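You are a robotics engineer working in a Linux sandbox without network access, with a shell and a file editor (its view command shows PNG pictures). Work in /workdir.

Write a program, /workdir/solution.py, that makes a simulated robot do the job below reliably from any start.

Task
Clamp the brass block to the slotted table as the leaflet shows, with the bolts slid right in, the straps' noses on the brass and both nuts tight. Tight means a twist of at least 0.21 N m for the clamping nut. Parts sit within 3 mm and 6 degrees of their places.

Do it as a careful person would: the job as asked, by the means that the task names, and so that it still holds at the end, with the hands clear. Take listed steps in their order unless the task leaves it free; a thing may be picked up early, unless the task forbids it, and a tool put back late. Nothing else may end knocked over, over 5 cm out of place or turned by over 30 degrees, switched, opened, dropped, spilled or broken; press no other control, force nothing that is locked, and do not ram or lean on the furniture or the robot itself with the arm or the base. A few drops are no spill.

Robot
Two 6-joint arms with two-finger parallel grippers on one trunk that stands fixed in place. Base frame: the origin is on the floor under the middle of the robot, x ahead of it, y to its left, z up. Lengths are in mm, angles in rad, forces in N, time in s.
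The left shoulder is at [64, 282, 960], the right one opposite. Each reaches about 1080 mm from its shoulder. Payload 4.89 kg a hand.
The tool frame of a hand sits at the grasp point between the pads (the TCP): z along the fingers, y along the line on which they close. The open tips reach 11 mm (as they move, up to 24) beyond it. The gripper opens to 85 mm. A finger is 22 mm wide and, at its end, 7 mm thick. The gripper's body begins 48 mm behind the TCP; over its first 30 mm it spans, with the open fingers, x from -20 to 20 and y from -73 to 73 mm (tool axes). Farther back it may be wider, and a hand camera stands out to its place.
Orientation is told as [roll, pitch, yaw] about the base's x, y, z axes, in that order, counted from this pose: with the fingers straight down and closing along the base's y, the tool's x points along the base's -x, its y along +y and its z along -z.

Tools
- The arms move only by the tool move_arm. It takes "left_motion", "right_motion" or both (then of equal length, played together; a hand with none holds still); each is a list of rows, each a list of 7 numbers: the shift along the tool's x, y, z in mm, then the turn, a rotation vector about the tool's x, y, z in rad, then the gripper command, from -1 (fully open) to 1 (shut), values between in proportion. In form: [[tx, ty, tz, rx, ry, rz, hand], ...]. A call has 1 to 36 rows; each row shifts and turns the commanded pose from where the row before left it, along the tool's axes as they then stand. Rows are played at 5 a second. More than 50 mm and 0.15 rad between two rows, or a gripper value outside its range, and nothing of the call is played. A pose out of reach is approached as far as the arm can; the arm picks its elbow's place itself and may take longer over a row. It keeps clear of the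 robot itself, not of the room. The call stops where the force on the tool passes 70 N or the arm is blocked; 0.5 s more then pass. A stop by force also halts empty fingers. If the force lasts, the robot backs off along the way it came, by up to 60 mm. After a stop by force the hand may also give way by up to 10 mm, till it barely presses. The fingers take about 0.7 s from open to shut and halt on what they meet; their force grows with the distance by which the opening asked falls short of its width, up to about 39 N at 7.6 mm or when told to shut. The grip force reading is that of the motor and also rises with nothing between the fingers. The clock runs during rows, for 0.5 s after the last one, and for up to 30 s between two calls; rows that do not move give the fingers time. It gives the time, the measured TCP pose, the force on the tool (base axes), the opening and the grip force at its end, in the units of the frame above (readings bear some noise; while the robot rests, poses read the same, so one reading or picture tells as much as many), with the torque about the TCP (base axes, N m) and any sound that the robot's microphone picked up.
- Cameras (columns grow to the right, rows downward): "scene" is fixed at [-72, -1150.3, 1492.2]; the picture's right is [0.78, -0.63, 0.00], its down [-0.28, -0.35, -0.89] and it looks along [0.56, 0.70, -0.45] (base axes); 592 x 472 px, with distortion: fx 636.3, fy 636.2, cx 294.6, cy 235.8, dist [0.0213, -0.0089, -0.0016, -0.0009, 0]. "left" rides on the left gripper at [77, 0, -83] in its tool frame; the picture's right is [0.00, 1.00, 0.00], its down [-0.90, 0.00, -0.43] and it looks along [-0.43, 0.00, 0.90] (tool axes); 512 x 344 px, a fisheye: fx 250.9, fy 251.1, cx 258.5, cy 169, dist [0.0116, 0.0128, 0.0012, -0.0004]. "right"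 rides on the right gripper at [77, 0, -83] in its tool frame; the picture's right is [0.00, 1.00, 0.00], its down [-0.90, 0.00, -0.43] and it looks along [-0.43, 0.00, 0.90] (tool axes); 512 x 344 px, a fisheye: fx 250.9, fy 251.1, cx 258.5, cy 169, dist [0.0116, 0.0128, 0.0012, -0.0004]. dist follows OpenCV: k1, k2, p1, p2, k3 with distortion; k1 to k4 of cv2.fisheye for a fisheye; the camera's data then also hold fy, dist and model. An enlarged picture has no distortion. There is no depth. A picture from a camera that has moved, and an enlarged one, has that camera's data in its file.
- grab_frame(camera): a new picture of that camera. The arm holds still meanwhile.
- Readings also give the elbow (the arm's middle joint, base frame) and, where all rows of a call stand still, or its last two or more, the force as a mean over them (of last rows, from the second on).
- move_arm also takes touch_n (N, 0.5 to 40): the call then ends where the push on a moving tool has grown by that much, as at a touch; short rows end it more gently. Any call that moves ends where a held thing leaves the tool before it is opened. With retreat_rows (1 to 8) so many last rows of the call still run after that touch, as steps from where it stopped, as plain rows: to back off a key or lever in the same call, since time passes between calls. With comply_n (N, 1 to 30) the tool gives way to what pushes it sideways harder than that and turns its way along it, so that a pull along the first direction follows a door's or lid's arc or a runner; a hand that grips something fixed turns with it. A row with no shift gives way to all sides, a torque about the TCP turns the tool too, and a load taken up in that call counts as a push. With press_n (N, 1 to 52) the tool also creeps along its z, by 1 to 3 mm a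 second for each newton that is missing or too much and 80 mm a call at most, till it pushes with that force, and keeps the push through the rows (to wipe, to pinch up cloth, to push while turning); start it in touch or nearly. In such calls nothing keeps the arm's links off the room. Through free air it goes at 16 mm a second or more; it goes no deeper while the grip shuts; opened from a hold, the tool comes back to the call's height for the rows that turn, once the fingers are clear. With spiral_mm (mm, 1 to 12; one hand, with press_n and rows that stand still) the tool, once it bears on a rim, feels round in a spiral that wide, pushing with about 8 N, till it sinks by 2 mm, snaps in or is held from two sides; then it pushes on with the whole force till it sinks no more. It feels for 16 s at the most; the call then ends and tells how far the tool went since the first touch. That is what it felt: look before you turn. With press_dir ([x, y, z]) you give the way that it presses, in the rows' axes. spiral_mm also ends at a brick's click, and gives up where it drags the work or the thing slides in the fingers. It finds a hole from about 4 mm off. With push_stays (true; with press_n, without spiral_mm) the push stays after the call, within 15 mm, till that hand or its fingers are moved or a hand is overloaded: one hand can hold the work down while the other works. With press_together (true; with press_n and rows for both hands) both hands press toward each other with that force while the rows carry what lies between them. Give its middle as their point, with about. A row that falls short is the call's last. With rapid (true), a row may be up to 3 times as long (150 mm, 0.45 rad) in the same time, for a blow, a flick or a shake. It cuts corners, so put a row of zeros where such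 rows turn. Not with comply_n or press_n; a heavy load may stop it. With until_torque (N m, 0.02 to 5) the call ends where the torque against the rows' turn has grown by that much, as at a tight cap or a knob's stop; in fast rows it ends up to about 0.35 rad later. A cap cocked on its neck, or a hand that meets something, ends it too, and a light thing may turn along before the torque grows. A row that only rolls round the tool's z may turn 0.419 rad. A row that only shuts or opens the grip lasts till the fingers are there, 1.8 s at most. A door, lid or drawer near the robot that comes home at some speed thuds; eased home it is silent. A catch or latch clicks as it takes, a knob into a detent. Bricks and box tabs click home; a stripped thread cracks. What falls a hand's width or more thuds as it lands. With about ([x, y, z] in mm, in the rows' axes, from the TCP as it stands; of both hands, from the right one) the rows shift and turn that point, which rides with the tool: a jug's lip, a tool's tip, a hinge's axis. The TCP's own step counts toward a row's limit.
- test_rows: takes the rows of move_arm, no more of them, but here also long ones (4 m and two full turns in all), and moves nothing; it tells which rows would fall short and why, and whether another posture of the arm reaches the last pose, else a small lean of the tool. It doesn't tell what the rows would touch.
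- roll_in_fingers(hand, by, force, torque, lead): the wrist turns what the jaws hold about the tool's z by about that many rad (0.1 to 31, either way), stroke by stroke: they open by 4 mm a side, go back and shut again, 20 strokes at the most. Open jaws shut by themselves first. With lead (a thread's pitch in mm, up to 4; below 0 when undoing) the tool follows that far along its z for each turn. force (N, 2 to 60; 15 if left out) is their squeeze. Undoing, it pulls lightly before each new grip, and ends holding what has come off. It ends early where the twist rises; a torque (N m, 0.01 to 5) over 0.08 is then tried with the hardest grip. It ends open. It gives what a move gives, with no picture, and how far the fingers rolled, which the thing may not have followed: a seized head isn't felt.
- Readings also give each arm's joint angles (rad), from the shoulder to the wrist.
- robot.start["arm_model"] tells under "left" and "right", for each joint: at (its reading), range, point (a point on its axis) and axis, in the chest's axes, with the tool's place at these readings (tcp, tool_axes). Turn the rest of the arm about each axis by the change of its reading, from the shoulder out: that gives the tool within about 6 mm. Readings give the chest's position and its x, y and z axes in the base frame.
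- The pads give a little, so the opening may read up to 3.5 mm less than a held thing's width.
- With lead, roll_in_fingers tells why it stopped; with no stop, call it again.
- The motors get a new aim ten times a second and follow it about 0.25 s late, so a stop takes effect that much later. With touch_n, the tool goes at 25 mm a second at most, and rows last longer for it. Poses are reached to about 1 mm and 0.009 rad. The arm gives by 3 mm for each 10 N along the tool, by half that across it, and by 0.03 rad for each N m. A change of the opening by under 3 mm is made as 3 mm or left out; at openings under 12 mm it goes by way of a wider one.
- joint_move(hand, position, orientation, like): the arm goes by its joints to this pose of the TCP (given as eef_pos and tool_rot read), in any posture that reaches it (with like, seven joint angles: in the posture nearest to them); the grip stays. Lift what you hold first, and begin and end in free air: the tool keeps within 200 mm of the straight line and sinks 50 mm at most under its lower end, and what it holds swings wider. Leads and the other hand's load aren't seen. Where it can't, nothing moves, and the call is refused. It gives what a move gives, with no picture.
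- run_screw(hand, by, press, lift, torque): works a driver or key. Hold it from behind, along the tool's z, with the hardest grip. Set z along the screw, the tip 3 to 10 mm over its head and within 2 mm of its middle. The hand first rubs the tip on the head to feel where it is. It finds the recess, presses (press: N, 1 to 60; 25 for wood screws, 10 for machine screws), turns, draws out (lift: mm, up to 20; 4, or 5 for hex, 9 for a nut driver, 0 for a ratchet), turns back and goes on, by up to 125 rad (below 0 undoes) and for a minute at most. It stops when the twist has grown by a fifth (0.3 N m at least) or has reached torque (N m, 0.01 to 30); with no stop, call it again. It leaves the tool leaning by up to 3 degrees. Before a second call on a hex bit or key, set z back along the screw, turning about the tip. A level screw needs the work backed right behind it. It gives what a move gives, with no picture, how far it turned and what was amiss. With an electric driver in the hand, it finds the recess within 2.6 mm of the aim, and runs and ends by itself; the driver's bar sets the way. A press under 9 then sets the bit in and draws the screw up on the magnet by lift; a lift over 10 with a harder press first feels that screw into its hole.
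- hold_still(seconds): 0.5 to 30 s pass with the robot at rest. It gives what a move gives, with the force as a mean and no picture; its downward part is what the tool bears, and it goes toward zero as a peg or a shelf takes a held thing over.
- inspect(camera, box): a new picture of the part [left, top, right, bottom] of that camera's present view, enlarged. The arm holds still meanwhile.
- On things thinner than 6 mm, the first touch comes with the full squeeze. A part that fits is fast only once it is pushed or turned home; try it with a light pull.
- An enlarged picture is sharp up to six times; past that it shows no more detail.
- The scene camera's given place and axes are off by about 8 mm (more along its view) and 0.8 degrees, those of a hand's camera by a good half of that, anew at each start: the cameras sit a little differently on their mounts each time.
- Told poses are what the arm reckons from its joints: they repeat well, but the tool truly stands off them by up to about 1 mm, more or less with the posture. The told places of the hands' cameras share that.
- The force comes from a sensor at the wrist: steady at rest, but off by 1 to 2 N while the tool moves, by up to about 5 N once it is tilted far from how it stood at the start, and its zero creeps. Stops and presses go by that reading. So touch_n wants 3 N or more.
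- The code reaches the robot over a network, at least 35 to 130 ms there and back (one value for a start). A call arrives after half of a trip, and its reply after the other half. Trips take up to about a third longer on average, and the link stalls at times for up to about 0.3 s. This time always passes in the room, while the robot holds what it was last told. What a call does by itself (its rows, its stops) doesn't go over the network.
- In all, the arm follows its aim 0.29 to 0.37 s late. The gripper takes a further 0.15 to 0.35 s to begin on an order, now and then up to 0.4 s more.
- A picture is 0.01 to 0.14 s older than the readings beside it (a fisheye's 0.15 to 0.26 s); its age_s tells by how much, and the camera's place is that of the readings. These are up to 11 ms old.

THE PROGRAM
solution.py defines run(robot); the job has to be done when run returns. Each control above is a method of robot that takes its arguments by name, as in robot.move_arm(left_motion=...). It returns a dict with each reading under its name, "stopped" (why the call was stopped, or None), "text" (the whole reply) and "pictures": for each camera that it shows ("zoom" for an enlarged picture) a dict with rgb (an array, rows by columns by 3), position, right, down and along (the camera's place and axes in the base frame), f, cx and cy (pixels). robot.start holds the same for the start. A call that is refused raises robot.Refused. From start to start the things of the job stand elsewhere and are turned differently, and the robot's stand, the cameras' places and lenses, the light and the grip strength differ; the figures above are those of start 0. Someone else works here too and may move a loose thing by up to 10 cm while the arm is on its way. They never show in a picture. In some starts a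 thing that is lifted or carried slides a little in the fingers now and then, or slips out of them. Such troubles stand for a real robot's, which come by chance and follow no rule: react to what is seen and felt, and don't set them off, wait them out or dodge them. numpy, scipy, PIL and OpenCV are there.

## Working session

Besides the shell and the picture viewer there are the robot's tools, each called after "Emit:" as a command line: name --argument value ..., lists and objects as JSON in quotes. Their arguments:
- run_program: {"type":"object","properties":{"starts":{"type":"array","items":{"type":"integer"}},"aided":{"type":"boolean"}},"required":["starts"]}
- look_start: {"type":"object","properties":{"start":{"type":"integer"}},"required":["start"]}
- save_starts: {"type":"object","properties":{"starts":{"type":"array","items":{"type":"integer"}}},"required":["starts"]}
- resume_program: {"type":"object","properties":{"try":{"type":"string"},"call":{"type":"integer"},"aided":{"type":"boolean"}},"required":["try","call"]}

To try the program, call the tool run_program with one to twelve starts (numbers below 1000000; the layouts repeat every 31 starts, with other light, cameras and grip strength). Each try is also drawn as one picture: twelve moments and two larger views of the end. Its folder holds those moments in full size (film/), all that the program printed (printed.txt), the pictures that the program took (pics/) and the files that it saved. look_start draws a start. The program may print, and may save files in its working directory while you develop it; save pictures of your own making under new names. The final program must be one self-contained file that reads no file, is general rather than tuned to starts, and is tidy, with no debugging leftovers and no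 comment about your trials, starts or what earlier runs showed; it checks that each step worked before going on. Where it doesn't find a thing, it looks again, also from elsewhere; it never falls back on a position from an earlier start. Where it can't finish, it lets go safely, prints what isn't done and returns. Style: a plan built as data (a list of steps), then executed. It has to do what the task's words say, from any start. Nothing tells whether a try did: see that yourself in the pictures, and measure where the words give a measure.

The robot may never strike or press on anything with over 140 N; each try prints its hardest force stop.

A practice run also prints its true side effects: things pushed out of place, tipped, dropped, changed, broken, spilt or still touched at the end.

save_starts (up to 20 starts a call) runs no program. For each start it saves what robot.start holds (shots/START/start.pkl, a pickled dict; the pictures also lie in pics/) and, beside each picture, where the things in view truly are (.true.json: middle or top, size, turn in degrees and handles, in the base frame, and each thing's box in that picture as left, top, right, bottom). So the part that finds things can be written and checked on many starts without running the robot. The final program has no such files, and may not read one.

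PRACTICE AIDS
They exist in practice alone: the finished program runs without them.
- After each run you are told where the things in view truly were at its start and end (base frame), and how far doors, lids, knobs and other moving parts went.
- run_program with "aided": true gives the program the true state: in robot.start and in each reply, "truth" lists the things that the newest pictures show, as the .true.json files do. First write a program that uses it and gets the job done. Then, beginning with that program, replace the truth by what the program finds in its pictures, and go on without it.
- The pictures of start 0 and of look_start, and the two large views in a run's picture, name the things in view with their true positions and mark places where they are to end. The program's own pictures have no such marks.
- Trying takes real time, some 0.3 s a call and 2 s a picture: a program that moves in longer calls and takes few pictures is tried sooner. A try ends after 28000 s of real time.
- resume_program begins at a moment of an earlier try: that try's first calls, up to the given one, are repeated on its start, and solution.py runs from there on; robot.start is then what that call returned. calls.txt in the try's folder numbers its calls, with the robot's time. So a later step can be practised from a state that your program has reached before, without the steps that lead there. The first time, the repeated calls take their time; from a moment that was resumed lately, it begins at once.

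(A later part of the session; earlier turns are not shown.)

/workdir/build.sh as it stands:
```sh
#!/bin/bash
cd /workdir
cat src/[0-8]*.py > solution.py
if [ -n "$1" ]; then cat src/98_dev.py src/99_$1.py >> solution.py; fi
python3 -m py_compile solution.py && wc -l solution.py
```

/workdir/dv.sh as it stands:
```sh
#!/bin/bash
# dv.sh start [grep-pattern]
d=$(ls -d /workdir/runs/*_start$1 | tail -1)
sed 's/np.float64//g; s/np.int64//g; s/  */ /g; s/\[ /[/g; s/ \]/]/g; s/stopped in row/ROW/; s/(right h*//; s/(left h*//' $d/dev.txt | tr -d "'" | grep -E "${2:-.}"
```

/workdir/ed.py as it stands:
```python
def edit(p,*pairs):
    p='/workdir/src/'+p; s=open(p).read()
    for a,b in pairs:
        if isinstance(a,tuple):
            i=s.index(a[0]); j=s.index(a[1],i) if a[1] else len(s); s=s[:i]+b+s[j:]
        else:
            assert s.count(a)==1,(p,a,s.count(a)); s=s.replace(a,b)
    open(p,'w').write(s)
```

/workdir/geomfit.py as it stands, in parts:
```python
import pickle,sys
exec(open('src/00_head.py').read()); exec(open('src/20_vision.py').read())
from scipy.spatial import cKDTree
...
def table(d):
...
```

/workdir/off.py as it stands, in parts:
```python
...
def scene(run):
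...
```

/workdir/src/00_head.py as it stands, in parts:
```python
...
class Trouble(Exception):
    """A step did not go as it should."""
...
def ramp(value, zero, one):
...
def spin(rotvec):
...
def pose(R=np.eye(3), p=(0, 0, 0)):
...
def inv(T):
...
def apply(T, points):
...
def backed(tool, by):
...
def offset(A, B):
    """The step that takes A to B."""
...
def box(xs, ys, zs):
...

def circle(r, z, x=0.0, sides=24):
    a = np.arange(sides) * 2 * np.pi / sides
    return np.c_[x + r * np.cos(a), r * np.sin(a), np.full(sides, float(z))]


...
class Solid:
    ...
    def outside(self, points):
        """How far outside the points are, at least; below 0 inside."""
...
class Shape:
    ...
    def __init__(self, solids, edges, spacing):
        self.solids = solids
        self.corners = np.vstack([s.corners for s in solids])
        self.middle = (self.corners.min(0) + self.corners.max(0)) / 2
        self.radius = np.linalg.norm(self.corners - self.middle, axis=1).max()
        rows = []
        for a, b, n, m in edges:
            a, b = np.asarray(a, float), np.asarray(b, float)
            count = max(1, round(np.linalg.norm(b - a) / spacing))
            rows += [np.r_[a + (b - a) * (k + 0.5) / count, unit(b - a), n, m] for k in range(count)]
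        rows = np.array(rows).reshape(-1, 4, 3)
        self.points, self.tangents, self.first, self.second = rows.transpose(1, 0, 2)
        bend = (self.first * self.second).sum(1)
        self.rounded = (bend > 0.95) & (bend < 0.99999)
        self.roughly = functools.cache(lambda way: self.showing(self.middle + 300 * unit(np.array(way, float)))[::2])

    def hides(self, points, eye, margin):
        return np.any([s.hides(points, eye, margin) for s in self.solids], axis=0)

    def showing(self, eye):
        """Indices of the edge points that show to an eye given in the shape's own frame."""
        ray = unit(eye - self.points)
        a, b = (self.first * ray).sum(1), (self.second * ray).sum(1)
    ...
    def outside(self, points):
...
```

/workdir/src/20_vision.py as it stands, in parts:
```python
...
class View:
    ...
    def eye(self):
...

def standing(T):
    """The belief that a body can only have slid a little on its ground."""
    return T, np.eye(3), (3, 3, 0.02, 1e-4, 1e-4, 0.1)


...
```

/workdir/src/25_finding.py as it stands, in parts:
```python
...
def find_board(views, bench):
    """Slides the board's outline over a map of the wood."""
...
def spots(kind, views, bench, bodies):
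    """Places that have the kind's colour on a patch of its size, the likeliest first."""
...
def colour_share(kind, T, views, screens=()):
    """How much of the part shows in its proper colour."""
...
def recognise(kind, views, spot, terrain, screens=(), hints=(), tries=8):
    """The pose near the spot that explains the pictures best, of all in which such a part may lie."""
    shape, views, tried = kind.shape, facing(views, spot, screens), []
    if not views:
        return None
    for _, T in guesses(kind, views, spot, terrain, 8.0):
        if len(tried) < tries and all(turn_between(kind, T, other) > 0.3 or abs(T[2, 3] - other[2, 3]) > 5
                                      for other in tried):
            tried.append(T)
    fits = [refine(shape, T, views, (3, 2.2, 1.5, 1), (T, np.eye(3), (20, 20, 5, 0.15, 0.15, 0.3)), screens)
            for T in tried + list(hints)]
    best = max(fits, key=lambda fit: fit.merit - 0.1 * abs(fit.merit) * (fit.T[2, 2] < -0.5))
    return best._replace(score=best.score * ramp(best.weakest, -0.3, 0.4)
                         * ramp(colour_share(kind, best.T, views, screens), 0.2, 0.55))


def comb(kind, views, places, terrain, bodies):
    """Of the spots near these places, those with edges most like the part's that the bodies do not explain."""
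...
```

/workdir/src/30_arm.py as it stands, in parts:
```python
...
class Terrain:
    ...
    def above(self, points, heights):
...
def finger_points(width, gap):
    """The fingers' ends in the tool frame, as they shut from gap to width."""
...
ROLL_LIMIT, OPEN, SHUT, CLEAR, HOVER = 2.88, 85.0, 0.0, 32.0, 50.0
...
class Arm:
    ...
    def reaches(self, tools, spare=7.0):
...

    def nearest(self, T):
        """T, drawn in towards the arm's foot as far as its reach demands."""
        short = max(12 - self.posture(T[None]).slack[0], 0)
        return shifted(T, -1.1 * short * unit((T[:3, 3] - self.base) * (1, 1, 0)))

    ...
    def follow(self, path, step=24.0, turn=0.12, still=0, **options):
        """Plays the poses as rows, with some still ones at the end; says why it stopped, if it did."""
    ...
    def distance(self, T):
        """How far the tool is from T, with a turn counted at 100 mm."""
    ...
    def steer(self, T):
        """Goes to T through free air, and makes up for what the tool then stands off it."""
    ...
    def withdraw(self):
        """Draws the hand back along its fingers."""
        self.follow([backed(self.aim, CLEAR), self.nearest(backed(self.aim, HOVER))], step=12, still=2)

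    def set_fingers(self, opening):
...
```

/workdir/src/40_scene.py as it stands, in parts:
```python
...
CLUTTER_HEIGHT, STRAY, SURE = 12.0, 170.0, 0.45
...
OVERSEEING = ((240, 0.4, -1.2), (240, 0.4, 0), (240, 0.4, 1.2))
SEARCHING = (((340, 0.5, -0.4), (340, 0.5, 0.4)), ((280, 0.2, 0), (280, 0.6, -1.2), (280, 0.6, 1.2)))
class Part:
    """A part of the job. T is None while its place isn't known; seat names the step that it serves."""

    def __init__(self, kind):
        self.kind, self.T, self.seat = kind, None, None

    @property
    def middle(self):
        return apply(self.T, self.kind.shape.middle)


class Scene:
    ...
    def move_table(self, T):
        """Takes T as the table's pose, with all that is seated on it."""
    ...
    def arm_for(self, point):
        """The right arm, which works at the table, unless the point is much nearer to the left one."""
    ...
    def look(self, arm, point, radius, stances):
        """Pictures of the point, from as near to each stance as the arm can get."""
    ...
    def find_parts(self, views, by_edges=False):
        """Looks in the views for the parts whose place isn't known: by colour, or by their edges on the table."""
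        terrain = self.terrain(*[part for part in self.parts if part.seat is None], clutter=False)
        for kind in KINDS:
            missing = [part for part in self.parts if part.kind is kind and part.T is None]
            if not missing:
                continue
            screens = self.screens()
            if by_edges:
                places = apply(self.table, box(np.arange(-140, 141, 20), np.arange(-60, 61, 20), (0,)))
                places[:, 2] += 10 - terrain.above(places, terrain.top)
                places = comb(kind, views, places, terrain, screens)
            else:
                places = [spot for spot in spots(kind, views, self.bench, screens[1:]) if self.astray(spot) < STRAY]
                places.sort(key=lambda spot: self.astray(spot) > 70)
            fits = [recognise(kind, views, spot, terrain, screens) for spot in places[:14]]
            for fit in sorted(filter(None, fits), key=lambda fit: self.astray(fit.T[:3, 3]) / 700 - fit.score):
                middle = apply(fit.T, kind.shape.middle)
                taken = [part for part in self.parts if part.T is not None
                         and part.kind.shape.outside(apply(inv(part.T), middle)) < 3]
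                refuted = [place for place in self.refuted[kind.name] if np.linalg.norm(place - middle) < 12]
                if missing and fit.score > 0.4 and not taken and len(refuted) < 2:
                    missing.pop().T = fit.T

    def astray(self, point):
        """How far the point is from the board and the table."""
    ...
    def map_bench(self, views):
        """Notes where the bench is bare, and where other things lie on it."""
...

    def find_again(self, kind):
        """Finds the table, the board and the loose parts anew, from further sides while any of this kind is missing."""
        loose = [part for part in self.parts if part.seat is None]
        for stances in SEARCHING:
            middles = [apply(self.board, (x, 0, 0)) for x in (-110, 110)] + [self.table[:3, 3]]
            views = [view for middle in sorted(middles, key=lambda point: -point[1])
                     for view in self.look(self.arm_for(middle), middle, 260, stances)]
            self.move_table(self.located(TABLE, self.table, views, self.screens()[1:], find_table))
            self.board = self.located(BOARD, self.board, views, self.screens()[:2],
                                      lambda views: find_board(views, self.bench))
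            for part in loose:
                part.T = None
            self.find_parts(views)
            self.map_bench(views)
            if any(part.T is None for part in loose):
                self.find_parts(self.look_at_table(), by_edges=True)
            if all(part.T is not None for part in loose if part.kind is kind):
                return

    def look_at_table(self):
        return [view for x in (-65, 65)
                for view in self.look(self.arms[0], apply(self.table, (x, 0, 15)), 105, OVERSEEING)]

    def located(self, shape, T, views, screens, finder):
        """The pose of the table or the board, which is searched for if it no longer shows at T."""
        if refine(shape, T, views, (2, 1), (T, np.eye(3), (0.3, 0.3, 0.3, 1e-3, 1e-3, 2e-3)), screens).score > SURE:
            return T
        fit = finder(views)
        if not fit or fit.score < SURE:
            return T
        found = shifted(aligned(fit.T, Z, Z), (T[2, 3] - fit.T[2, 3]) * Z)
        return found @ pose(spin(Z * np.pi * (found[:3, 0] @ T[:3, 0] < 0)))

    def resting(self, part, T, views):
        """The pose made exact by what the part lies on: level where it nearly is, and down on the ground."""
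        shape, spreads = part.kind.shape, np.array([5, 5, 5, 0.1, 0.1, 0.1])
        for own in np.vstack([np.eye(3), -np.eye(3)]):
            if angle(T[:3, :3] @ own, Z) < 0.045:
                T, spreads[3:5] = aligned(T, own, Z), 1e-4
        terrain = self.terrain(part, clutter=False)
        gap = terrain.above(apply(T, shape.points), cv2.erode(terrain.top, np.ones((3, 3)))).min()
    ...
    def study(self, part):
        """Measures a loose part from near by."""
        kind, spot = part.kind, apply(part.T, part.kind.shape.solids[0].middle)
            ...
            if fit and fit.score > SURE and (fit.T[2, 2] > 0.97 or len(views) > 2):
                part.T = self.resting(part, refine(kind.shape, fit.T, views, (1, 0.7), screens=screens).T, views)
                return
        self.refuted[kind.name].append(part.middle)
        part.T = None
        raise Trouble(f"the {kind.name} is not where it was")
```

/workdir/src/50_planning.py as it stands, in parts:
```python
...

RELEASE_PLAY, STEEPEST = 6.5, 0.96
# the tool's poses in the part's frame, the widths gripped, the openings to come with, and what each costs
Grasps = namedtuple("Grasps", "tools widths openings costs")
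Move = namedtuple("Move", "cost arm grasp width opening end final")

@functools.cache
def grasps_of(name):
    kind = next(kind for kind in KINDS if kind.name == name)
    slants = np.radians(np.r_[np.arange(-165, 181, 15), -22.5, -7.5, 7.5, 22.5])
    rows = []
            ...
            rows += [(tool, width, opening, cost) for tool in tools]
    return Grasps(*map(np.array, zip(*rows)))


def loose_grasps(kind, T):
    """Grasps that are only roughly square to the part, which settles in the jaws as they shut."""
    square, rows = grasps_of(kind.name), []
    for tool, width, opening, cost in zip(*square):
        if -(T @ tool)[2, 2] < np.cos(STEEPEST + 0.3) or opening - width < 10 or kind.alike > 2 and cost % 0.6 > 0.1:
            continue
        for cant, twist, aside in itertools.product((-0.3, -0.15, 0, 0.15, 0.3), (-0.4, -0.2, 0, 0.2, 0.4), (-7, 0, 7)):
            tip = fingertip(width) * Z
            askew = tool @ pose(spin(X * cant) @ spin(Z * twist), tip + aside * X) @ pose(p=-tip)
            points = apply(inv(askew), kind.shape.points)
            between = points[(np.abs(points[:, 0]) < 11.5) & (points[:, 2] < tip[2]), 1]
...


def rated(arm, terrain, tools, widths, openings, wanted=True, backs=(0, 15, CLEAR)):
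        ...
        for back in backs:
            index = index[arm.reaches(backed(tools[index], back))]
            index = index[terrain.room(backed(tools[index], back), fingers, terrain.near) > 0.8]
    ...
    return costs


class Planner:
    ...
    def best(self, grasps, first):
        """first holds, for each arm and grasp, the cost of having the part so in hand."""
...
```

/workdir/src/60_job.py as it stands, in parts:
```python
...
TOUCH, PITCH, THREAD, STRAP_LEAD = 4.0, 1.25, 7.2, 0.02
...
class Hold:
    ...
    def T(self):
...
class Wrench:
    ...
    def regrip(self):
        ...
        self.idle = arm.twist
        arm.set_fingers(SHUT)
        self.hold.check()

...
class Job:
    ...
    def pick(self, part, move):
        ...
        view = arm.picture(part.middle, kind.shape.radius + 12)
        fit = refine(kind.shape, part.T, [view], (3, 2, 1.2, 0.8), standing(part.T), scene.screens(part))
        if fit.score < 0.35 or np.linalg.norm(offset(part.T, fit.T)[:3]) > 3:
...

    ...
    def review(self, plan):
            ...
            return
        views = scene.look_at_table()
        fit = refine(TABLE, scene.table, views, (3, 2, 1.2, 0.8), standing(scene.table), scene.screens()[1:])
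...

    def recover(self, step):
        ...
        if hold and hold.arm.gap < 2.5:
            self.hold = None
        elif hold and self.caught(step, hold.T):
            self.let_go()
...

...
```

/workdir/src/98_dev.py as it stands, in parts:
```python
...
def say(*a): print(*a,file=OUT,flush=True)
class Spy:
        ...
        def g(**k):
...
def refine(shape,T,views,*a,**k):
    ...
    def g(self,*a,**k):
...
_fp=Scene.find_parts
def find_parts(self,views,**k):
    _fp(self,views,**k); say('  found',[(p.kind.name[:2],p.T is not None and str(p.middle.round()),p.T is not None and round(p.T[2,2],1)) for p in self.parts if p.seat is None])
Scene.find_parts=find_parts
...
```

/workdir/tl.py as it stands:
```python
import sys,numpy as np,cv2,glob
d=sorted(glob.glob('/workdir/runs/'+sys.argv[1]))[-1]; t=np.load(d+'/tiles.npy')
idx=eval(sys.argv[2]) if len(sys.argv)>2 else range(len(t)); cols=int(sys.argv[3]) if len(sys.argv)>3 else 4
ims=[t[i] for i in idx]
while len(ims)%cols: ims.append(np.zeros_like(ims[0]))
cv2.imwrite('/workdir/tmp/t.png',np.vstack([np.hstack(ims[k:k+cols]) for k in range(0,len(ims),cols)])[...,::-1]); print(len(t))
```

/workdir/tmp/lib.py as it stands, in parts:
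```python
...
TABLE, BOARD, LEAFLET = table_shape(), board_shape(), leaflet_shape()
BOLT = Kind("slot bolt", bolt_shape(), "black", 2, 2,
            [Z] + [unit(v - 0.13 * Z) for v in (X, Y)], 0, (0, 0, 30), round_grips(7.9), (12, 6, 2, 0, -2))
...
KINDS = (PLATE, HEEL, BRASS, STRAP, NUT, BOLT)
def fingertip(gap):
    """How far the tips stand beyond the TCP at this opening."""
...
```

```bash
cd /workdir; ./dv.sh 2 '^(==|!!| found| from_| TEXT| any| borne| review|cpu)|Error' | cut -c1-200 | head -60
```

```text
== screw the second nut tight call 0 t 900.3
 found [(cl, [893. 189. 794.], (0.0))]
!! TROUBLE the clamping nut is not where it was call 31
== screw the second nut tight call 32 t 959.4
 found [(cl, False, False)]
 found [(cl, [740. -253. 824.], (-0.0))]
 from_rest None
 from_rest None
 anyhow (0.7, right, stage, False, slant 60, 29, 36)
== screw the second nut tight call 97 t 1104.7
 from_rest (7.8, left, stage, [706. 28. 791.] up 1.0, slant 45, 29, 43)
!! TROUBLE the clamping nut is no longer where it was call 113
== screw the second nut tight call 114 t 1142.7
 found [(cl, False, False)]
 found [(cl, False, False)]
 found [(cl, False, False)]
 found [(cl, False, False)]
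!! TROUBLE no clamping nut is to be seen call 196
== screw the second nut tight call 196 t 1318.3
 found [(cl, False, False)]
 found [(cl, False, False)]
 found [(cl, False, False)]
 found [(cl, False, False)]
!! TROUBLE no clamping nut is to be seen call 277
== screw the second nut tight call 277 t 1499.2
 found [(cl, False, False)]
 found [(cl, False, False)]
 found [(cl, False, False)]
 found [(cl, False, False)]
!! TROUBLE no clamping nut is to be seen call 358
== screw the second nut tight call 358 t 1685.6
 found [(cl, False, False)]
 found [(cl, False, False)]
 found [(cl, False, False)]
 found [(cl, False, False)]
!! TROUBLE no clamping nut is to be seen call 439
== screw the second nut tight call 439 t 1870.2
 found [(cl, False, False)]
 found [(cl, False, False)]
 found [(cl, False, False)]
 found [(cl, False, False)]
!! TROUBLE no clamping nut is to be seen call 520
== screw the second nut tight call 520 t 2057.6
 found [(cl, False, False)]
 found [(cl, False, False)]
 found [(cl, [895. 190. 793.], (0.0))]
!! TROUBLE the clamping nut is not where it was call 596
== screw the second nut tight call 597 t 2236.6
 found [(cl, False, False)]
 found [(cl, False, False)]
 found [(cl, False, False)]
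 found [(cl, False, False)]
!! TROUBLE no clamping nut is to be seen call 679
== screw the second nut tight call 679 t 2415.1
 found [(cl, False, False)]
 found [(cl, False, False)]
 found [(cl, False, False)]
 found [(cl, False, False)]
!! TROUBLE no clamping nut is to be seen call 760
== screw the second nut tight call 760 t 2602.1
```

```bash
cd /workdir; ./dv.sh 2 | grep -v -E "^ #|False, False" | awk '/call 32 /{p=1} /call 196/{p=0} /call 760 t/{p=1} p' | cut -c1-170 | grep -v "swing {until_torque: 0.12} [0-9]" | head -90; python3 tl.py '018*' 'range(8)'
```

```text
== screw the second nut tight call 32 t 959.4
 found [(cl, [740. -253. 824.], (-0.0))]
 resting v22 0.70/0.63 at [747.13 -250.79 822.32] moved [-0.02 0.01 -0.] [-0.42 -0.34 -0.03]
 from_rest None
 from_rest None
 anyhow (0.7, right, stage, False, slant 60, 29, 36)
 pick v26 0.75/0.40 at [747.2 -250.81 822.32] moved [0.08 -0.02 -0.] [0. -0. -0.06]
== screw the second nut tight call 97 t 1104.7
 resting v27 0.63/0.49 at [701.03 -62.3 805.3] moved [-0.22 -0.02 -0.] [0.58 -0.21 -0.09]
 from_rest (7.8, left, stage, [706. 28. 791.] up 1.0, slant 45, 29, 43)
 pick v31 0.61/0.37 at [697.8 -63.87 805.3] moved [-3.22 -1.57 -0.] [0. -0. -0.43]
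!! TROUBLE the clamping nut is no longer where it was call 113
== screw the second nut tight call 114 t 1142.7
== screw the second nut tight call 760 t 2602.1
!! TROUBLE no clamping nut is to be seen call 841
== screw the second nut tight call 841 t 2792.6
 found [(cl, [695. -64. 804.], (-0.0))]
 resting v279 0.63/0.40 at [701.07 -62.33 805.35] moved [-0.12 -0.12 -0.] [-1.45 -1.09 -0.26]
 from_rest (9.3, right, stage, [696. -64. 791.] up 1.0, slant 45, 29, 36)
 pick v283 0.66/0.37 at [699.93 -63.49 805.34] moved [-1.15 -1.16 -0.] [0. -0. -1.77]
!! TROUBLE the clamping nut is not in the fingers call 880
 review v284 0.84/0.76 at [778.69 -313.36 807.49] moved [0.17 0.17 0.] [0. 0. -0.04]
 review v284 0.76/0.62 at [778.99 -312.92 807.49] moved [0.38 0.21 0.] [-0. 0. 0.15]
 review v284 0.80/0.70 at [779.13 -313. 825.1] moved [0.39 0.26 0.] [0. 0. 0.26]
 review v284 0.77/0.50 at [774.39 -232.03 807.5] moved [0.02 0.36 0.] [-0. 0. 0.12]
 review v284 0.73/0.50 at [781.71 -394.58 807.49] moved [-0.4 0.6 0.] [0. 0. -0.32]
 review v284 0.65/0.48 at [776.4 -263.23 832.2] moved [0.1 0.27 0.] [0. -0. 0.09]
 review v284 0.61/0.51 at [781.12 -362.57 832.2] moved [0.5 -0.15 0.] [0. -0. -0.08]
 review v284 0.66/0.57 at [776.46 -262.31 842.09] moved [-0.29 -0.11 0.] [-0. -0. 1.76]
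== screw the second nut tight call 899 t 2911.3
 found [(cl, [716. -54. 796.], (1.0))]
 resting v296 0.70/0.65 at [715.33 -53.53 790.51] moved [0.22 0.3 0.] [-0. 0. -2.36]
 from_rest (0.0, right, final, [781. -363. 842.] up 1.0, slant 0, 29, 43)
 pick v298 0.69/0.53 at [715.3 -53.61 790.51] moved [-0.03 -0.08 -0.] [-0. 0. -2.26]
 measure v299 0.74/0.61 at [780.67 -362.18 906.19] moved [0.14 -0.06 -0.02] [0.16 0.73 -0.]
 measure [0.19 -0.03 26.21]
 sight v300 0.96/0.90 at [778.36 -313.54 807.49] moved [-0.32 -0.18 -0.] [-0. 0. 0.11]
 sight v301 0.80/0.55 at [780.93 -363.43 795.79] moved [0.17 -0.49 0.] [0. 0. 0.]
 lower over 0.11
 swing {until_torque: 0.12} STOP 2.82 -0.09 [0.1 -0.8 -1.5] grip 30.5 29.2
 swing {until_torque: 0.33} STOP 1.23 -0.26 [-0.1 -0.2 -1.3] grip 30.6 28.8
 swing {still: 2} 0.04 0.12 [1. -1.7 -1.6] grip 30.6 29.5
 swing {still: 2} 0.09 0.09 [-0.9 -0.5 -1.5] grip 31.2 29.5
 swing {still: 2} 0.13 0.06 [-0.4 -0.4 -1.6] grip 30.7 29.2
 swing {still: 2} 0.18 0.18 [-0.6 -0.5 -1.7] grip 30.3 28.8
 swing {still: 2} 0.22 0.24 [-0.4 0. -1.2] grip 31.2 29.2
 swing {still: 2} 0.27 0.26 [-0.2 -0.2 -1.2] grip 30.9 29.2
 borne 0.26 grip 31
 examine v302 0.71/0.57 at [780.89 -364.38 842.09] moved [-0.04 -0.94 -0.] [-0. 0. 2.92]
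 review v303 0.92/0.89 at [778.71 -313.36 807.49] moved [0.34 0.18 0.] [-0. 0. -0.06]
 review v303 0.83/0.78 at [779.03 -313.03 807.49] moved [0.01 -0.1 0.] [0. 0. 0.06]
 review v303 0.88/0.77 at [779.12 -313.03 825.1] moved [-0.03 -0.03 0.] [-0. 0. -0.08]
 review v303 0.82/0.50 at [774.35 -232.05 807.5] moved [0.01 -0.02 -0.] [-0. 0. -0.22]
 review v303 0.83/0.50 at [781.91 -394.75 807.49] moved [0.11 -0.17 -0.] [0. -0. 0.13]
 review v303 0.73/0.67 at [776.38 -263.23 832.2] moved [0. 0.01 0.] [-0. -0. -0.08]
 review v303 0.70/0.50 at [781.56 -363.77 832.2] moved [0.38 -1.2 0.] [-0. 0. -1.04]
 review v303 0.75/0.68 at [776.37 -262.49 842.09] moved [-0.07 -0.17 0.] [-0. -0. 1.67]
 review v303 0.73/0.67 at [781.05 -364.23 842.09] moved [-0.13 -0.03 0.] [-0. 0. -1.64]
cpu 363.440701 MB 633
29
```

View /workdir/tmp/t.png

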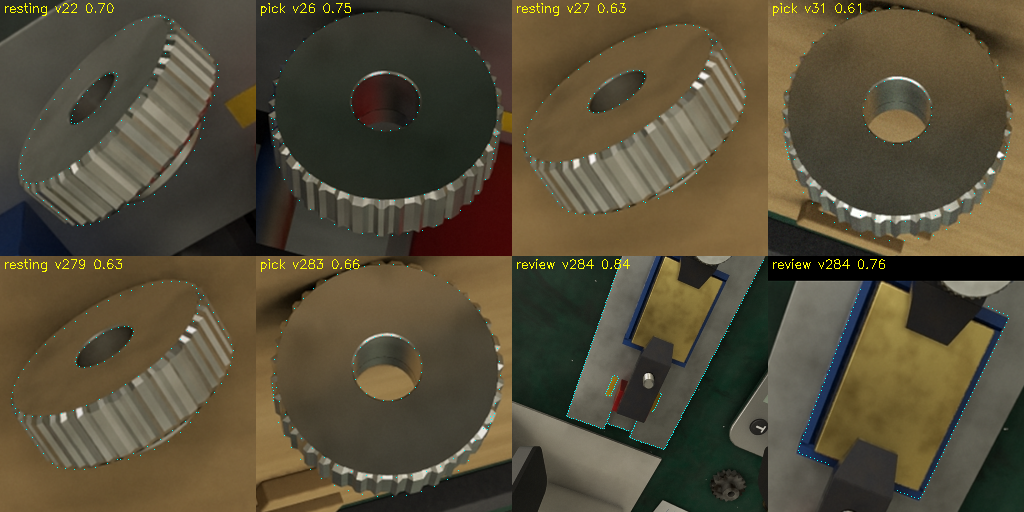

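```bash
cd /workdir; ./dv.sh 2 | awk '/pick v283/{p=1} /review v284/{p=0} p' | cut -c1-170;  ./dv.sh 2 | awk '/pick v26/{p=1} /call 97/{p=0} p' | cut -c1-170
```

```text
 pick v283 0.66/0.37 at [699.93 -63.49 805.34] moved [-1.15 -1.16 -0.] [0. -0. -1.77]
 #876 r 3 miss [2.02 -0.79 -0.39] [-3 0 2] z 842.6 F [-1.1 0.9 -3.] gap 36.4
 #877 r 3 miss [2.22 -0.63 -1.18] [-4 0 3] z 841.4 F [-1. 0.9 -3.3] gap 36.4
 #878 r 10 {touch_n: 5.0} miss [0.64 0.16 -0.35] [-1 0 1] z 821.1 F [-0.8 1.2 -3.4] gap 36.4
 #879 r 1 miss [0.64 0.16 -0.35] [-1 0 -7] z 821.1 F [-0.8 0.8 -3.5] gap 0.0
!! TROUBLE the clamping nut is not in the fingers call 880
 pick v26 0.75/0.40 at [747.2 -250.81 822.32] moved [0.08 -0.02 -0.] [0. -0. -0.06]
 #86 r 3 miss [0.13 0.78 0.46] [-5 1 -2] z 864.7 F [-0.8 0.2 -1.2] gap 36.4
 #87 r 3 miss [0.44 0.83 0.39] [1 1 -3] z 864.3 F [-0.5 0.2 -1.4] gap 36.4
 #88 r 10 {touch_n: 5.0} miss [0.27 -0.4 0.45] [6 0 -1] z 837.9 F [-1. 0. -1.6] gap 36.4
 #89 r 1 miss [-0.03 -0.5 -0.55] [6 0 -1] z 836.9 F [-1. -0.2 -1.5] gap 29.5
 #93 r 36 {touch_n: 4.0} miss [-0.06 0.22 -0.02] [6 0 -1] z 820.2 F [-0.2 0.1 -1.4] gap 29.5
 #94 r 5 {touch_n: 4.0} ROW 3 miss [-0.16 0.32 -0.02] [6 0 -1] z 820.2 F [-0.3 0.4 -0.7] gap 29.5
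 #95 r 1 miss [-0.16 0.32 0.08] [6 0 -1] z 820.3 F [-0.3 0.3 -1.6] gap 35.6
```

```bash
cd /workdir; python3 - <<'EOF'
from ed import edit
edit('50_planning.py',
(('    slants = np.radians(np.r_','    return Grasps('),'''    rows = []
    for (axis, width), slant, depth, aside in itertools.product(kind.grips, SLANTS, kind.depths, (0, -5.5, 5.5)):
        if aside and (not 25 < slant % 90 < 65 or depth < kind.depths[1]):
            continue
        approach = spin(axis * np.radians(slant)) @ (-Z if abs(axis[2]) < 0.5 else X)
        place = kind.grip_point + approach * (depth - fingertip(width)) + aside * np.cross(axis, approach)
        tools = [pose(np.c_[np.cross(y, approach), y, approach], place) for y in (axis, -axis)]
        x, y, z = apply(inv(tools[0]), kind.shape.points).T
        covered = np.minimum(fingertip(width) - z, 2 * (11.5 - np.abs(x)))[np.abs(np.abs(y) - width / 2) < 0.6]
        bite = covered.max(initial=0) + 10 * (kind.alike < 3 and kind is not BOLT and depth >= 0)
        for play in (14, 7):
            opening = min(width + play, OPEN)
            if bite > 2.4 and kind.shape.outside(apply(tools[0], finger_points(width, opening))).min() > 0:
                cost = (0.3 * (kind.depths[0] - depth) + 3 * ramp(bite, 7, 2.4) + 0.05 * abs(aside) + (play < 10)
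                        + 0.7 * (width != kind.grips[0][1]))
                rows += [(tool, width, opening, cost) for tool in tools]
'''),
('RELEASE_PLAY, STEEPEST = 6.5, 0.96\n','RELEASE_PLAY, STEEPEST = 6.5, 0.96\nSLANTS = [*range(-165, 181, 15), -22.5, -7.5, 7.5, 22.5]\n'),
(' or opening - width < 10 or kind.alike > 2 and cost % 0.6 > 0.1:',' or opening - width < 10:'),
('''    square, rows = grasps_of(kind.name), []
''','''    square, rows = grasps_of(kind.name), []
    twists = (0,) if len(kind.grips) > 3 else (-0.4, -0.2, 0, 0.2, 0.4)
'''),
('(-0.3, -0.15, 0, 0.15, 0.3), (-0.4, -0.2, 0, 0.2, 0.4), (-7, 0, 7))','(-0.3, -0.15, 0, 0.15, 0.3), twists, (-6, 0, 6))'),
('index = index[arm.reaches(backed(tools[index], back))]','index = index[arm.reaches(backed(tools[index], back), 7.0 if back < CLEAR else 1.0)]'))
edit('30_arm.py',
('def nearest(self, T):','def nearest(self, T, spare=12.0):'),
('max(12 - self.posture','max(spare - self.posture'),
('self.follow([backed(self.aim, CLEAR), self.nearest(backed(self.aim, HOVER))], step=12, still=2)',
 '''path = [self.nearest(backed(self.aim, back), spare) for back, spare in ((15, 0), (CLEAR, 6), (HOVER, 12))]
        self.follow(path, step=12, still=2)'''))
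edit('25_finding.py',
('''    return best._replace(score=best.score * ramp(best.weakest, -0.3, 0.4)
                         * ramp(colour_share(kind, best.T, views, screens), 0.2, 0.55))''',
'''    mirroring = 0.3 * (kind.colour == "steel" and best.T[2, 2] < 0.8)
    return best._replace(score=best.score * ramp(best.weakest, -0.3, 0.4)
                         * ramp(colour_share(kind, best.T, views, screens) + mirroring, 0.2, 0.55))'''))
edit('40_scene.py',
('''T is None while its place isn't known; seat names the step that it serves."""''','''T is None while its pose isn't known, last is where it was last known to be,
    and seat names the step that it serves."""'''),
('self.kind, self.T, self.seat = kind, None, None','self.kind, self.T, self.last, self.seat = kind, None, None, None'),
(('    def find_parts(self','            fits = [recognise'),'''    def find_parts(self, views, area=None):
        """Looks in the views for the parts whose pose isn't known: by colour, or by edges all over the area."""
        terrain = self.terrain(*[part for part in self.parts if part.seat is None], clutter=False)
        for kind in KINDS:
            missing = [part for part in self.parts if part.kind is kind and part.T is None]
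            if not missing:
                continue
            screens = self.screens()
            if area is None:
                places = [spot for spot in spots(kind, views, self.bench, screens[1:]) if self.astray(spot) < STRAY]
                places.sort(key=lambda spot: self.astray(spot) > 70)
            else:
                places = comb(kind, views, area + np.outer(10 - terrain.above(area, terrain.top), Z), terrain, screens)
'''),
(('    def find_again(self, kind):','    def located('),'''    def find_again(self, kind):
        """Searches ever more widely, till all parts of this kind are found."""
        lost = [part for part in self.parts if part.kind is kind and part.T is None]
        for views, area in self.searches([part.last for part in lost if part.last is not None]):
            self.find_parts(views)
            if area is not None:
                self.find_parts(views, area)
            if all(part.T is not None for part in self.parts if part.kind is kind):
                return

    def searches(self, places):
        """Gives the views of one search after the other, each with the area to comb in them."""
        for place in places:
            point = np.r_[place[:2], self.bench + 20]
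            yield self.look(self.arm_for(point), point, 135, OVERSEEING), point + lattice(70, 70)
        yield self.look_around(SEARCHING[0]), None
        yield self.look_along(self.table, (-65, 65)), apply(self.table, lattice(140, 60))
        yield self.look_along(self.board, (-115, 0, 115)), apply(self.board, lattice(180, 100))
        yield self.look_around(SEARCHING[1]), None

    def look_along(self, T, offsets):
        points = [apply(T, (x, 0, 15)) for x in offsets]
        return [view for point in sorted(points, key=lambda point: -point[1])
                for view in self.look(self.arm_for(point), point, 105 if T is self.table else 135, OVERSEEING)]

    def look_around(self, stances):
        """Views of the whole work place, in which the table and the board are checked and the loose parts forgotten."""
        middles = [apply(self.board, (x, 0, 0)) for x in (-110, 110)] + [self.table[:3, 3]]
        views = [view for middle in sorted(middles, key=lambda point: -point[1])
                 for view in self.look(self.arm_for(middle), middle, 260, stances)]
        self.move_table(self.located(TABLE, self.table, views, self.screens()[1:], find_table))
        self.board = self.located(BOARD, self.board, views, self.screens()[:2],
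                                  lambda views: find_board(views, self.bench))
        for part in self.parts:
            if part.seat is None:
                part.T = None
        self.find_parts(views)
        self.map_bench(views)
        return views

'''),
('''        self.refuted[kind.name].append(part.middle)
''','''        self.refuted[kind.name].append(part.middle)
        part.last = part.middle if part.last is None else part.last
'''),
('''screens=screens).T, views)
                return''','''screens=screens).T, views)
                part.last = part.middle
                return'''))
edit('00_head.py',('def circle(','''def lattice(x, y):
    """Points 20 mm apart, up to x and y either way."""
    return box(np.arange(-x, x + 1, 20), np.arange(-y, y + 1, 20), (0,))


def circle('''))
edit('60_job.py',
(('        fit = refine(kind.shape, part.T, [view], (3, 2, 1.2, 0.8), standing','        arm.set_fingers(SHUT)\n        grip'),
'''        fit = refine(kind.shape, part.T, [view], (3, 2, 1.2, 0.8), standing(part.T, hover[:3, :3]), scene.screens(part))
        if fit.score < 0.35 or np.linalg.norm(offset(part.T, fit.T)[:3]) > 3.5:
            raise Trouble(f"the {kind.name} is no longer where it was")
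        tool = fit.T @ move.grasp
        arm.steer(arm.nearest(backed(tool, CLEAR + 10 * (kind is BOLT)), 6))
        if arm.follow([backed(tool, 15), tool], step=4, still=2, touch_n=TOUCH + 1):
            if arm.distance(tool) > 3.5:
                arm.withdraw()
                scene.look_around(SEARCHING[0])
                raise Trouble(f"the fingers met something beside the {kind.name}")
            arm.follow([backed(arm.aim, 2.5)], still=1)
'''),
('views = scene.look_at_table()','views = scene.look_along(scene.table, (-65, 65))'),
('''            self.hold = None
        elif hold and''','''            hold.part.last, self.hold = hold.T[:3, 3], None
        elif hold and'''))
edit('20_vision.py',
('''def standing(T):
    """The belief that a body can only have slid a little on its ground."""
    return T, np.eye(3),''','''def standing(T, axes=np.eye(3)):
    """The belief that a body can only be a little off T, and only in the plane of the first two axes."""
    return T, axes,'''))
edit('98_dev.py',("def find_parts(self,views,**k):\n    _fp(self,views,**k);","def find_parts(self,views,*k):\n    _fp(self,views,*k);"),
("'found',","'found',") if False else ("say('  found',","say('  found',len(k),"))
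EOF
python3 t5.py | sed 's/np.float64//g; s/np.int64//g'; python3 -c "
from off import *
for k in KINDS:
    t=time.time(); g=grasps_of(k.name); print(k.name,len(g.costs),'%.1fs'%(time.time()-t))
"; ./build.sh a
```

```text
slide the first bolt in ('1.2', 'right', True, 'slant 15', (7.9), (21.9), 'lean 15') 1.4s
slide the second bolt in ('3.6', 'right', True, 'slant 15', (7.9), (21.9), 'lean 15') 0.4s
set the nest plate on the pins ('4.4', 'left', False, 'slant 15', (54), (68.0), 'lean 15') 1.5s
lay the brass in the nest ('6.1', 'left', False, 'slant 8', (44), (58), 'lean 4') 1.4s
  anyhow
stand the first heel block at its marks ('7.8', 'right', False, 'slant 76', (30), (39.0), 'lean 23') 0.5s
stand the second heel block at its marks ('7.1', 'right', True, 'slant 23', (30), (44), 'lean 23') 0.1s
lay the first strap on ('5.5', 'left', False, 'slant 8', (24), (38), 'lean 7') 1.2s
lay the second strap on ('4.0', 'left', False, 'slant 8', (24), (38), 'lean 8') 1.1s
screw the first nut tight ('1.5', 'right', True, 'slant 0', (29), (43), 'lean 0') 2.3s
screw the second nut tight ('1.5', 'right', True, 'slant 0', (29), (43), 'lean 0') 1.3s
nest plate 1280 0.1s
heel block 1280 0.1s
brass block 1280 0.1s
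strap clamp 1088 0.1s
clamping nut 8928 1.0s
slot bolt 7528 0.9s
1970 solution.py
```

```bash
cd /workdir; python3 - <<'EOF'
from ed import edit
edit('50_planning.py',
(('        x, y, z = apply(inv(tools[0]), kind.shape.points).T','        for play in (14, 7)'),'        bite, _ = pinched(kind, tools[0], width)\n'),
('@functools.cache\ndef grasps_of','''def pinched(kind, tool, width):
    """How far the pads reach over what they grip, and the opening that just passes what lies between them."""
    x, y, z = apply(inv(tool), kind.shape.points).T
    over = np.minimum(fingertip(width) - z, 2 * (11.5 - np.abs(x)))
    y, over = y[over > 0], over[over > 0]
    if len(y) < 8 or np.ptp(y) < 0.85 * width:
        return 0.0, OPEN
    return min(over[y > y.max() - 0.3].max(), over[y < y.min() + 0.3].max()), 2 * np.abs(y).max()


@functools.cache
def grasps_of'''),
(('            points = apply(inv(askew)','    return Grasps(*map(np.array, zip(*rows)))\n\n\ndef rated'),'''            bite, span = pinched(kind, askew, width)
            if bite > 0:
                rows.append((askew, width, min(3 * np.ceil((span + 4) / 3), OPEN),
                             cost + 8 * abs(cant) + 4 * abs(twist) + 0.2 * abs(aside)))
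'''))
EOF
python3 t5.py | sed 's/np.float64//g; s/np.int64//g' | cut -c1-100; python3 -c "
from off import *
for k in KINDS:
    t=time.time(); g=grasps_of(k.name); print(k.name,len(g.costs),'%.1fs'%(time.time()-t))
"; ./build.sh a
```

```text
slide the first bolt in ('1.2', 'right', True, 'slant 15', (7.9), (21.9), 'lean 15') 1.3s
slide the second bolt in ('3.6', 'right', True, 'slant 15', (7.9), (21.9), 'lean 15') 0.4s
set the nest plate on the pins ('4.4', 'left', False, 'slant 15', (54), (68.0), 'lean 15') 1.5s
lay the brass in the nest ('6.1', 'left', False, 'slant 8', (44), (58), 'lean 4') 1.5s
  anyhow
stand the first heel block at its marks ('7.8', 'right', False, 'slant 76', (30), (39.0), 'lean 23')
stand the second heel block at its marks ('7.1', 'right', True, 'slant 23', (30), (44), 'lean 23') 0
lay the first strap on ('5.5', 'left', False, 'slant 8', (24), (38), 'lean 7') 1.3s
lay the second strap on ('4.0', 'left', False, 'slant 8', (24), (38), 'lean 8') 1.1s
screw the first nut tight ('1.5', 'right', True, 'slant 0', (29), (43), 'lean 0') 2.1s
screw the second nut tight ('1.5', 'right', True, 'slant 0', (29), (43), 'lean 0') 1.1s
nest plate 1280 0.1s
heel block 1280 0.1s
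brass block 1280 0.1s
strap clamp 1084 0.1s
clamping nut 8068 1.0s
slot bolt 6640 0.8s
1977 solution.py
```

Emit:
run_program --starts '[3,4,5,6]'

```text
start 3: the program ran to its end; ended at 1501 s after 824 calls; force stops 0; side effects: none; picture: runs/019_start3/film.png
truly, at the start (base frame, mm): slotted table middle [916.0, -195.0, 797.0], turned -91.0 degrees; nest plate middle [966.0, 301.0, 796.0], turned -65.0 degrees; brass block middle [807.0, 318.0, 794.0], turned -96.0 degrees; slot bolt middle [883.0, 73.0, 818.0], turned -90.0 degrees; heel block middle [922.0, 93.0, 804.0], turned 77.0 degrees; strap clamp middle [848.0, 162.0, 794.0], turned 90.0 degrees; slot bolt middle [878.0, -26.0, 818.0], turned -10.0 degrees; heel block middle [975.0, -54.0, 790.0], turned -102.0 degrees; strap clamp middle [918.0, 153.0, 794.0], turned -90.0 degrees; clamping nut middle [837.0, 55.0, 795.0], turned 140.0 degrees; clamping nut middle [825.0, -20.0, 795.0], turned 170.0 degrees
truly, at the end (base frame, mm): slotted table middle [916.0, -195.0, 797.0], turned -91.0 degrees; nest plate middle [916.0, -195.0, 813.0], turned -91.0 degrees; brass block middle [916.0, -195.0, 824.0], turned -91.0 degrees; slot bolt middle [917.0, -144.0, 824.0], turned -98.0 degrees; heel block middle [917.0, -112.0, 817.0], turned 88.0 degrees; strap clamp middle [916.0, -139.0, 836.0], turned 91.0 degrees; slot bolt middle [915.0, -245.0, 824.0], turned -97.0 degrees; heel block middle [914.0, -277.0, 817.0], turned 89.0 degrees; strap clamp middle [915.0, -249.0, 836.0], turned -91.0 degrees; clamping nut middle [917.0, -144.0, 847.0], turned 73.0 degrees; clamping nut middle [915.0, -245.0, 847.0], turned 108.0 degrees
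truly, parts that move: digital scale tare button slides from 0 (shut) to 2 (open) mm: -0 at the start, -0 to -0 on the way, -0 at the end; drill switch turns from 0 (shut) to 24 (open) degrees: 0 at the start, 0 to 0 on the way, 0 at the end; drill lever turns from 0 (shut) to 72 (open) degrees: -0 at the start, -0 to -0 on the way, -0 at the end; table clamp screw turns from 0 (shut) to 360 (open) degrees: 0 at the start, 0 to 0 on the way, 0 at the end
The brass block is clamped.

start 4: the program ran to its end; ended at 1482 s after 820 calls; force stops 0; side effects: none; picture: runs/019_start4/film.png
truly, at the start (base frame, mm): slotted table middle [855.0, -358.0, 797.0], turned -78.0 degrees; nest plate middle [844.0, 114.0, 796.0], turned -116.0 degrees; brass block middle [740.0, 74.0, 794.0], turned 81.0 degrees; slot bolt middle [826.0, -72.0, 818.0], turned 100.0 degrees; heel block middle [964.0, -55.0, 790.0], turned 4.0 degrees; strap clamp middle [807.0, 12.0, 794.0], turned 90.0 degrees; slot bolt middle [842.0, -143.0, 818.0], turned -90.0 degrees; heel block middle [929.0, -149.0, 804.0], turned 36.0 degrees; strap clamp middle [877.0, 3.0, 794.0], turned -90.0 degrees; clamping nut middle [737.0, -27.0, 788.0], turned -90.0 degrees; clamping nut middle [775.0, -178.0, 795.0], turned -175.0 degrees; leaflet middle [846.0, -719.0, 913.0], turned -90.0 degrees
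truly, at the end (base frame, mm): slotted table middle [855.0, -358.0, 797.0], turned -78.0 degrees; nest plate middle [855.0, -358.0, 813.0], turned 102.0 degrees; brass block middle [856.0, -358.0, 824.0], turned -78.0 degrees; slot bolt middle [865.0, -408.0, 824.0], turned -85.0 degrees; heel block middle [871.0, -438.0, 817.0], turned 102.0 degrees; strap clamp middle [867.0, -412.0, 836.0], turned -75.0 degrees; slot bolt middle [845.0, -308.0, 824.0], turned -85.0 degrees; heel block middle [838.0, -278.0, 817.0], turned -78.0 degrees; strap clamp middle [844.0, -304.0, 836.0], turned 102.0 degrees; clamping nut middle [865.0, -408.0, 847.0], turned -150.0 degrees; clamping nut middle [845.0, -308.0, 847.0], turned 130.0 degrees; feed handwheel middle [762.0, 580.0, 815.0], turned to 0.0 degrees (shut 0.0, open 360.0); tailstock handwheel middle [826.0, 562.0, 883.0], turned to -0.0 degrees (shut 0.0, open 360.0); cross slide handwheel middle [684.0, 703.0, 827.0], turned to -0.0 degrees (shut 0.0, open 360.0); large screwdriver middle [844.0, 443.0, 792.0], turned -112.0 degrees; small screwdriver middle [839.0, 506.0, 786.0], turned -128.0 degrees
truly, parts that move: feed handwheel turns from 0 (shut) to 360 (open) degrees: 0 at the start, 0 to 0 on the way, 0 at the end; tailstock handwheel turns from 0 (shut) to 360 (open) degrees: -0 at the start, -0 to -0 on the way, -0 at the end; cross slide handwheel turns from 0 (shut) to 360 (open) degrees: -0 at the start, -0 to -0 on the way, -0 at the end; digital scale tare button slides from 0 (shut) to 2 (open) mm: -0 at the start, -0 to -0 on the way, -0 at the end; drill lever turns from 0 (shut) to 72 (open) degrees: -0 at the start, -0 to -0 on the way, -0 at the end; table clamp screw turns from 0 (shut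) to 360 (open) degrees: 0 at the start, 0 to 0 on the way, 0 at the end; drill switch turns from 0 (shut) to 24 (open) degrees: 0 at the start, 0 to 0 on the way, 0 at the end
Trying again to lay the second strap on: the strap clamp is not where it was.
The brass block is clamped.

start 5: the program ran to its end; ended at 3733 s after 1423 calls; force stops 0; side effects: none; picture: runs/019_start5/film.png
truly, at the start (base frame, mm): slotted table middle [775.0, -332.0, 797.0], turned -91.0 degrees; nest plate middle [871.0, 128.0, 796.0], turned -127.0 degrees; brass block middle [694.0, 93.0, 795.0], turned -175.0 degrees; slot bolt middle [787.0, -66.0, 818.0], turned -146.0 degrees; heel block middle [910.0, -8.0, 795.0], turned 109.0 degrees; strap clamp middle [757.0, 11.0, 794.0], turned 90.0 degrees; slot bolt middle [770.0, -174.0, 818.0], turned 89.0 degrees; heel block middle [899.0, -171.0, 796.0], turned 132.0 degrees; strap clamp middle [827.0, 2.0, 794.0], turned -90.0 degrees; clamping nut middle [711.0, -66.0, 795.0], turned 15.0 degrees; clamping nut middle [707.0, -164.0, 795.0], turned -80.0 degrees; clamp set board middle [792.0, -15.0, 787.0], turned -90.0 degrees; digital scale tare button middle [959.0, -430.0, 799.0], slid to -0.0 (shut 0.0, open 2.0); large screwdriver middle [794.0, 442.0, 792.0], turned -112.0 degrees
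truly, at the end (base frame, mm): slotted table middle [775.0, -332.0, 797.0], turned -91.0 degrees; nest plate middle [775.0, -332.0, 813.0], turned 89.0 degrees; brass block middle [774.0, -332.0, 824.0], turned 89.0 degrees; slot bolt middle [773.0, -382.0, 824.0], turned 89.0 degrees; heel block middle [761.0, -117.0, 803.0], turned -150.0 degrees; strap clamp middle [757.0, 11.0, 794.0], turned 90.0 degrees; slot bolt middle [776.0, -282.0, 824.0], turned 89.0 degrees; heel block middle [776.0, -250.0, 817.0], turned -90.0 degrees; strap clamp middle [827.0, 2.0, 794.0], turned -90.0 degrees; clamping nut middle [711.0, -66.0, 795.0], turned 15.0 degrees; clamping nut middle [707.0, -164.0, 795.0], turned -80.0 degrees; tailstock handwheel middle [776.0, 562.0, 883.0], turned to -0.0 degrees (shut 0.0, open 360.0); feed handwheel middle [712.0, 579.0, 815.0], turned to 0.0 degrees (shut 0.0, open 360.0); large screwdriver middle [794.0, 442.0, 792.0], turned -112.0 degrees; small screwdriver middle [789.0, 506.0, 786.0], turned -128.0 degrees; cross slide handwheel middle [634.0, 703.0, 827.0], turned to -0.0 degrees (shut 0.0, open 360.0)
truly, parts that move: digital scale tare button slides from 0 (shut) to 2 (open) mm: -0 at the start, -0 to -0 on the way, -0 at the end; tailstock handwheel turns from 0 (shut) to 360 (open) degrees: -0 at the start, -0 to -0 on the way, -0 at the end; feed handwheel turns from 0 (shut) to 360 (open) degrees: 0 at the start, 0 to 0 on the way, 0 at the end; cross slide handwheel turns from 0 (shut) to 360 (open) degrees: -0 at the start, -0 to -0 on the way, -0 at the end; drill lever turns from 0 (shut) to 72 (open) degrees: -0 at the start, -0 to -0 on the way, -0 at the end; drill switch turns from 0 (shut) to 24 (open) degrees: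 0 at the start, 0 to 0 on the way, 0 at the end; table clamp screw turns from 0 (shut) to 360 (open) degrees: 0 at the start, 0 to 0 on the way, 0 at the end
Trying again to stand the second heel block at its marks: the heel block is not where it was.
Trying again to stand the second heel block at its marks: the heel block is not where it was.
Trying again to stand the second heel block at its marks: no heel block is to be seen.
Trying again to stand the second heel block at its marks: no heel block is to be seen.
Trying again to stand the second heel block at its marks: no heel block is to be seen.
Trying again to stand the second heel block at its marks: no heel block is to be seen.
Trying again to stand the second heel block at its marks: no heel block is to be seen.
Trying again to stand the second heel block at its marks: no heel block is to be seen.
Trying again to stand the second heel block at its marks: no heel block is to be seen.
Trying again to stand the second heel block at its marks: no heel block is to be seen.
Trying again to stand the second heel block at its marks: no heel block is to be seen.
Trying again to stand the second heel block at its marks: no heel block is to be seen.
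Trying again to stand the second heel block at its marks: no heel block is to be seen.
Giving up: no attempt to stand the second heel block at its marks has worked.
Not done: stand the second heel block at its marks; lay the first strap on; lay the second strap on; screw the first nut tight; screw the second nut tight.

start 6: the program ran to its end; ended at 4398 s after 1565 calls; force stops 0; side effects: none; picture: runs/019_start6/film.png
truly, at the start (base frame, mm): slotted table middle [791.0, -161.0, 797.0], turned -130.0 degrees; nest plate middle [879.0, 342.0, 796.0], turned -62.0 degrees; brass block middle [711.0, 368.0, 795.0], turned 160.0 degrees; slot bolt middle [789.0, 128.0, 818.0], turned -90.0 degrees; heel block middle [905.0, 145.0, 795.0], turned -90.0 degrees; strap clamp middle [754.0, 217.0, 794.0], turned 90.0 degrees; slot bolt middle [788.0, 62.0, 818.0], turned -90.0 degrees; heel block middle [875.0, 21.0, 803.0], turned 50.0 degrees; strap clamp middle [824.0, 208.0, 794.0], turned -90.0 degrees; clamping nut middle [737.0, 113.0, 795.0], turned -137.0 degrees; clamping nut middle [721.0, 52.0, 795.0], turned 99.0 degrees; clamp set board middle [789.0, 190.0, 787.0], turned -90.0 degrees
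truly, at the end (base frame, mm): 
truly, parts that move: drill lever turns from 0 (shut) to 72 (open) degrees: -0 at the start, -0 to -0 on the way, -0 at the end; digital scale tare button slides from 0 (shut) to 2 (open) mm: -0 at the start, -0 to -0 on the way, -0 at the end; drill switch turns from 0 (shut) to 24 (open) degrees: 0 at the start, 0 to 0 on the way, 0 at the end; table clamp screw turns from 0 (shut) to 360 (open) degrees: 0 at the start, 0 to 0 on the way, 0 at the end
Trying again to stand the second heel block at its marks: the heel block has slid too far in the fingers.
Trying again to slide the second bolt in: the slot bolt is not where it was.
Trying again to slide the second bolt in: no slot bolt is to be seen.
Trying again to slide the second bolt in: no slot bolt is to be seen.
Trying again to slide the second bolt in: no slot bolt is to be seen.
Trying again to slide the second bolt in: the slot bolt is not where it was.
Trying again to slide the second bolt in: no slot bolt is to be seen.
Trying again to slide the second bolt in: no slot bolt is to be seen.
Trying again to slide the second bolt in: no slot bolt is to be seen.
Trying again to slide the second bolt in: no slot bolt is to be seen.
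Trying again to slide the second bolt in: no slot bolt is to be seen.
Trying again to slide the second bolt in: no slot bolt is to be seen.
Trying again to slide the second bolt in: the slot bolt is not where it was.
Trying again to slide the second bolt in: the slot bolt is not where it was.
Giving up: no attempt to slide the second bolt in has worked.
Not done: slide the second bolt in; stand the second heel block at its marks; lay the first strap on; lay the second strap on; screw the first nut tight; screw the second nut tight.
```

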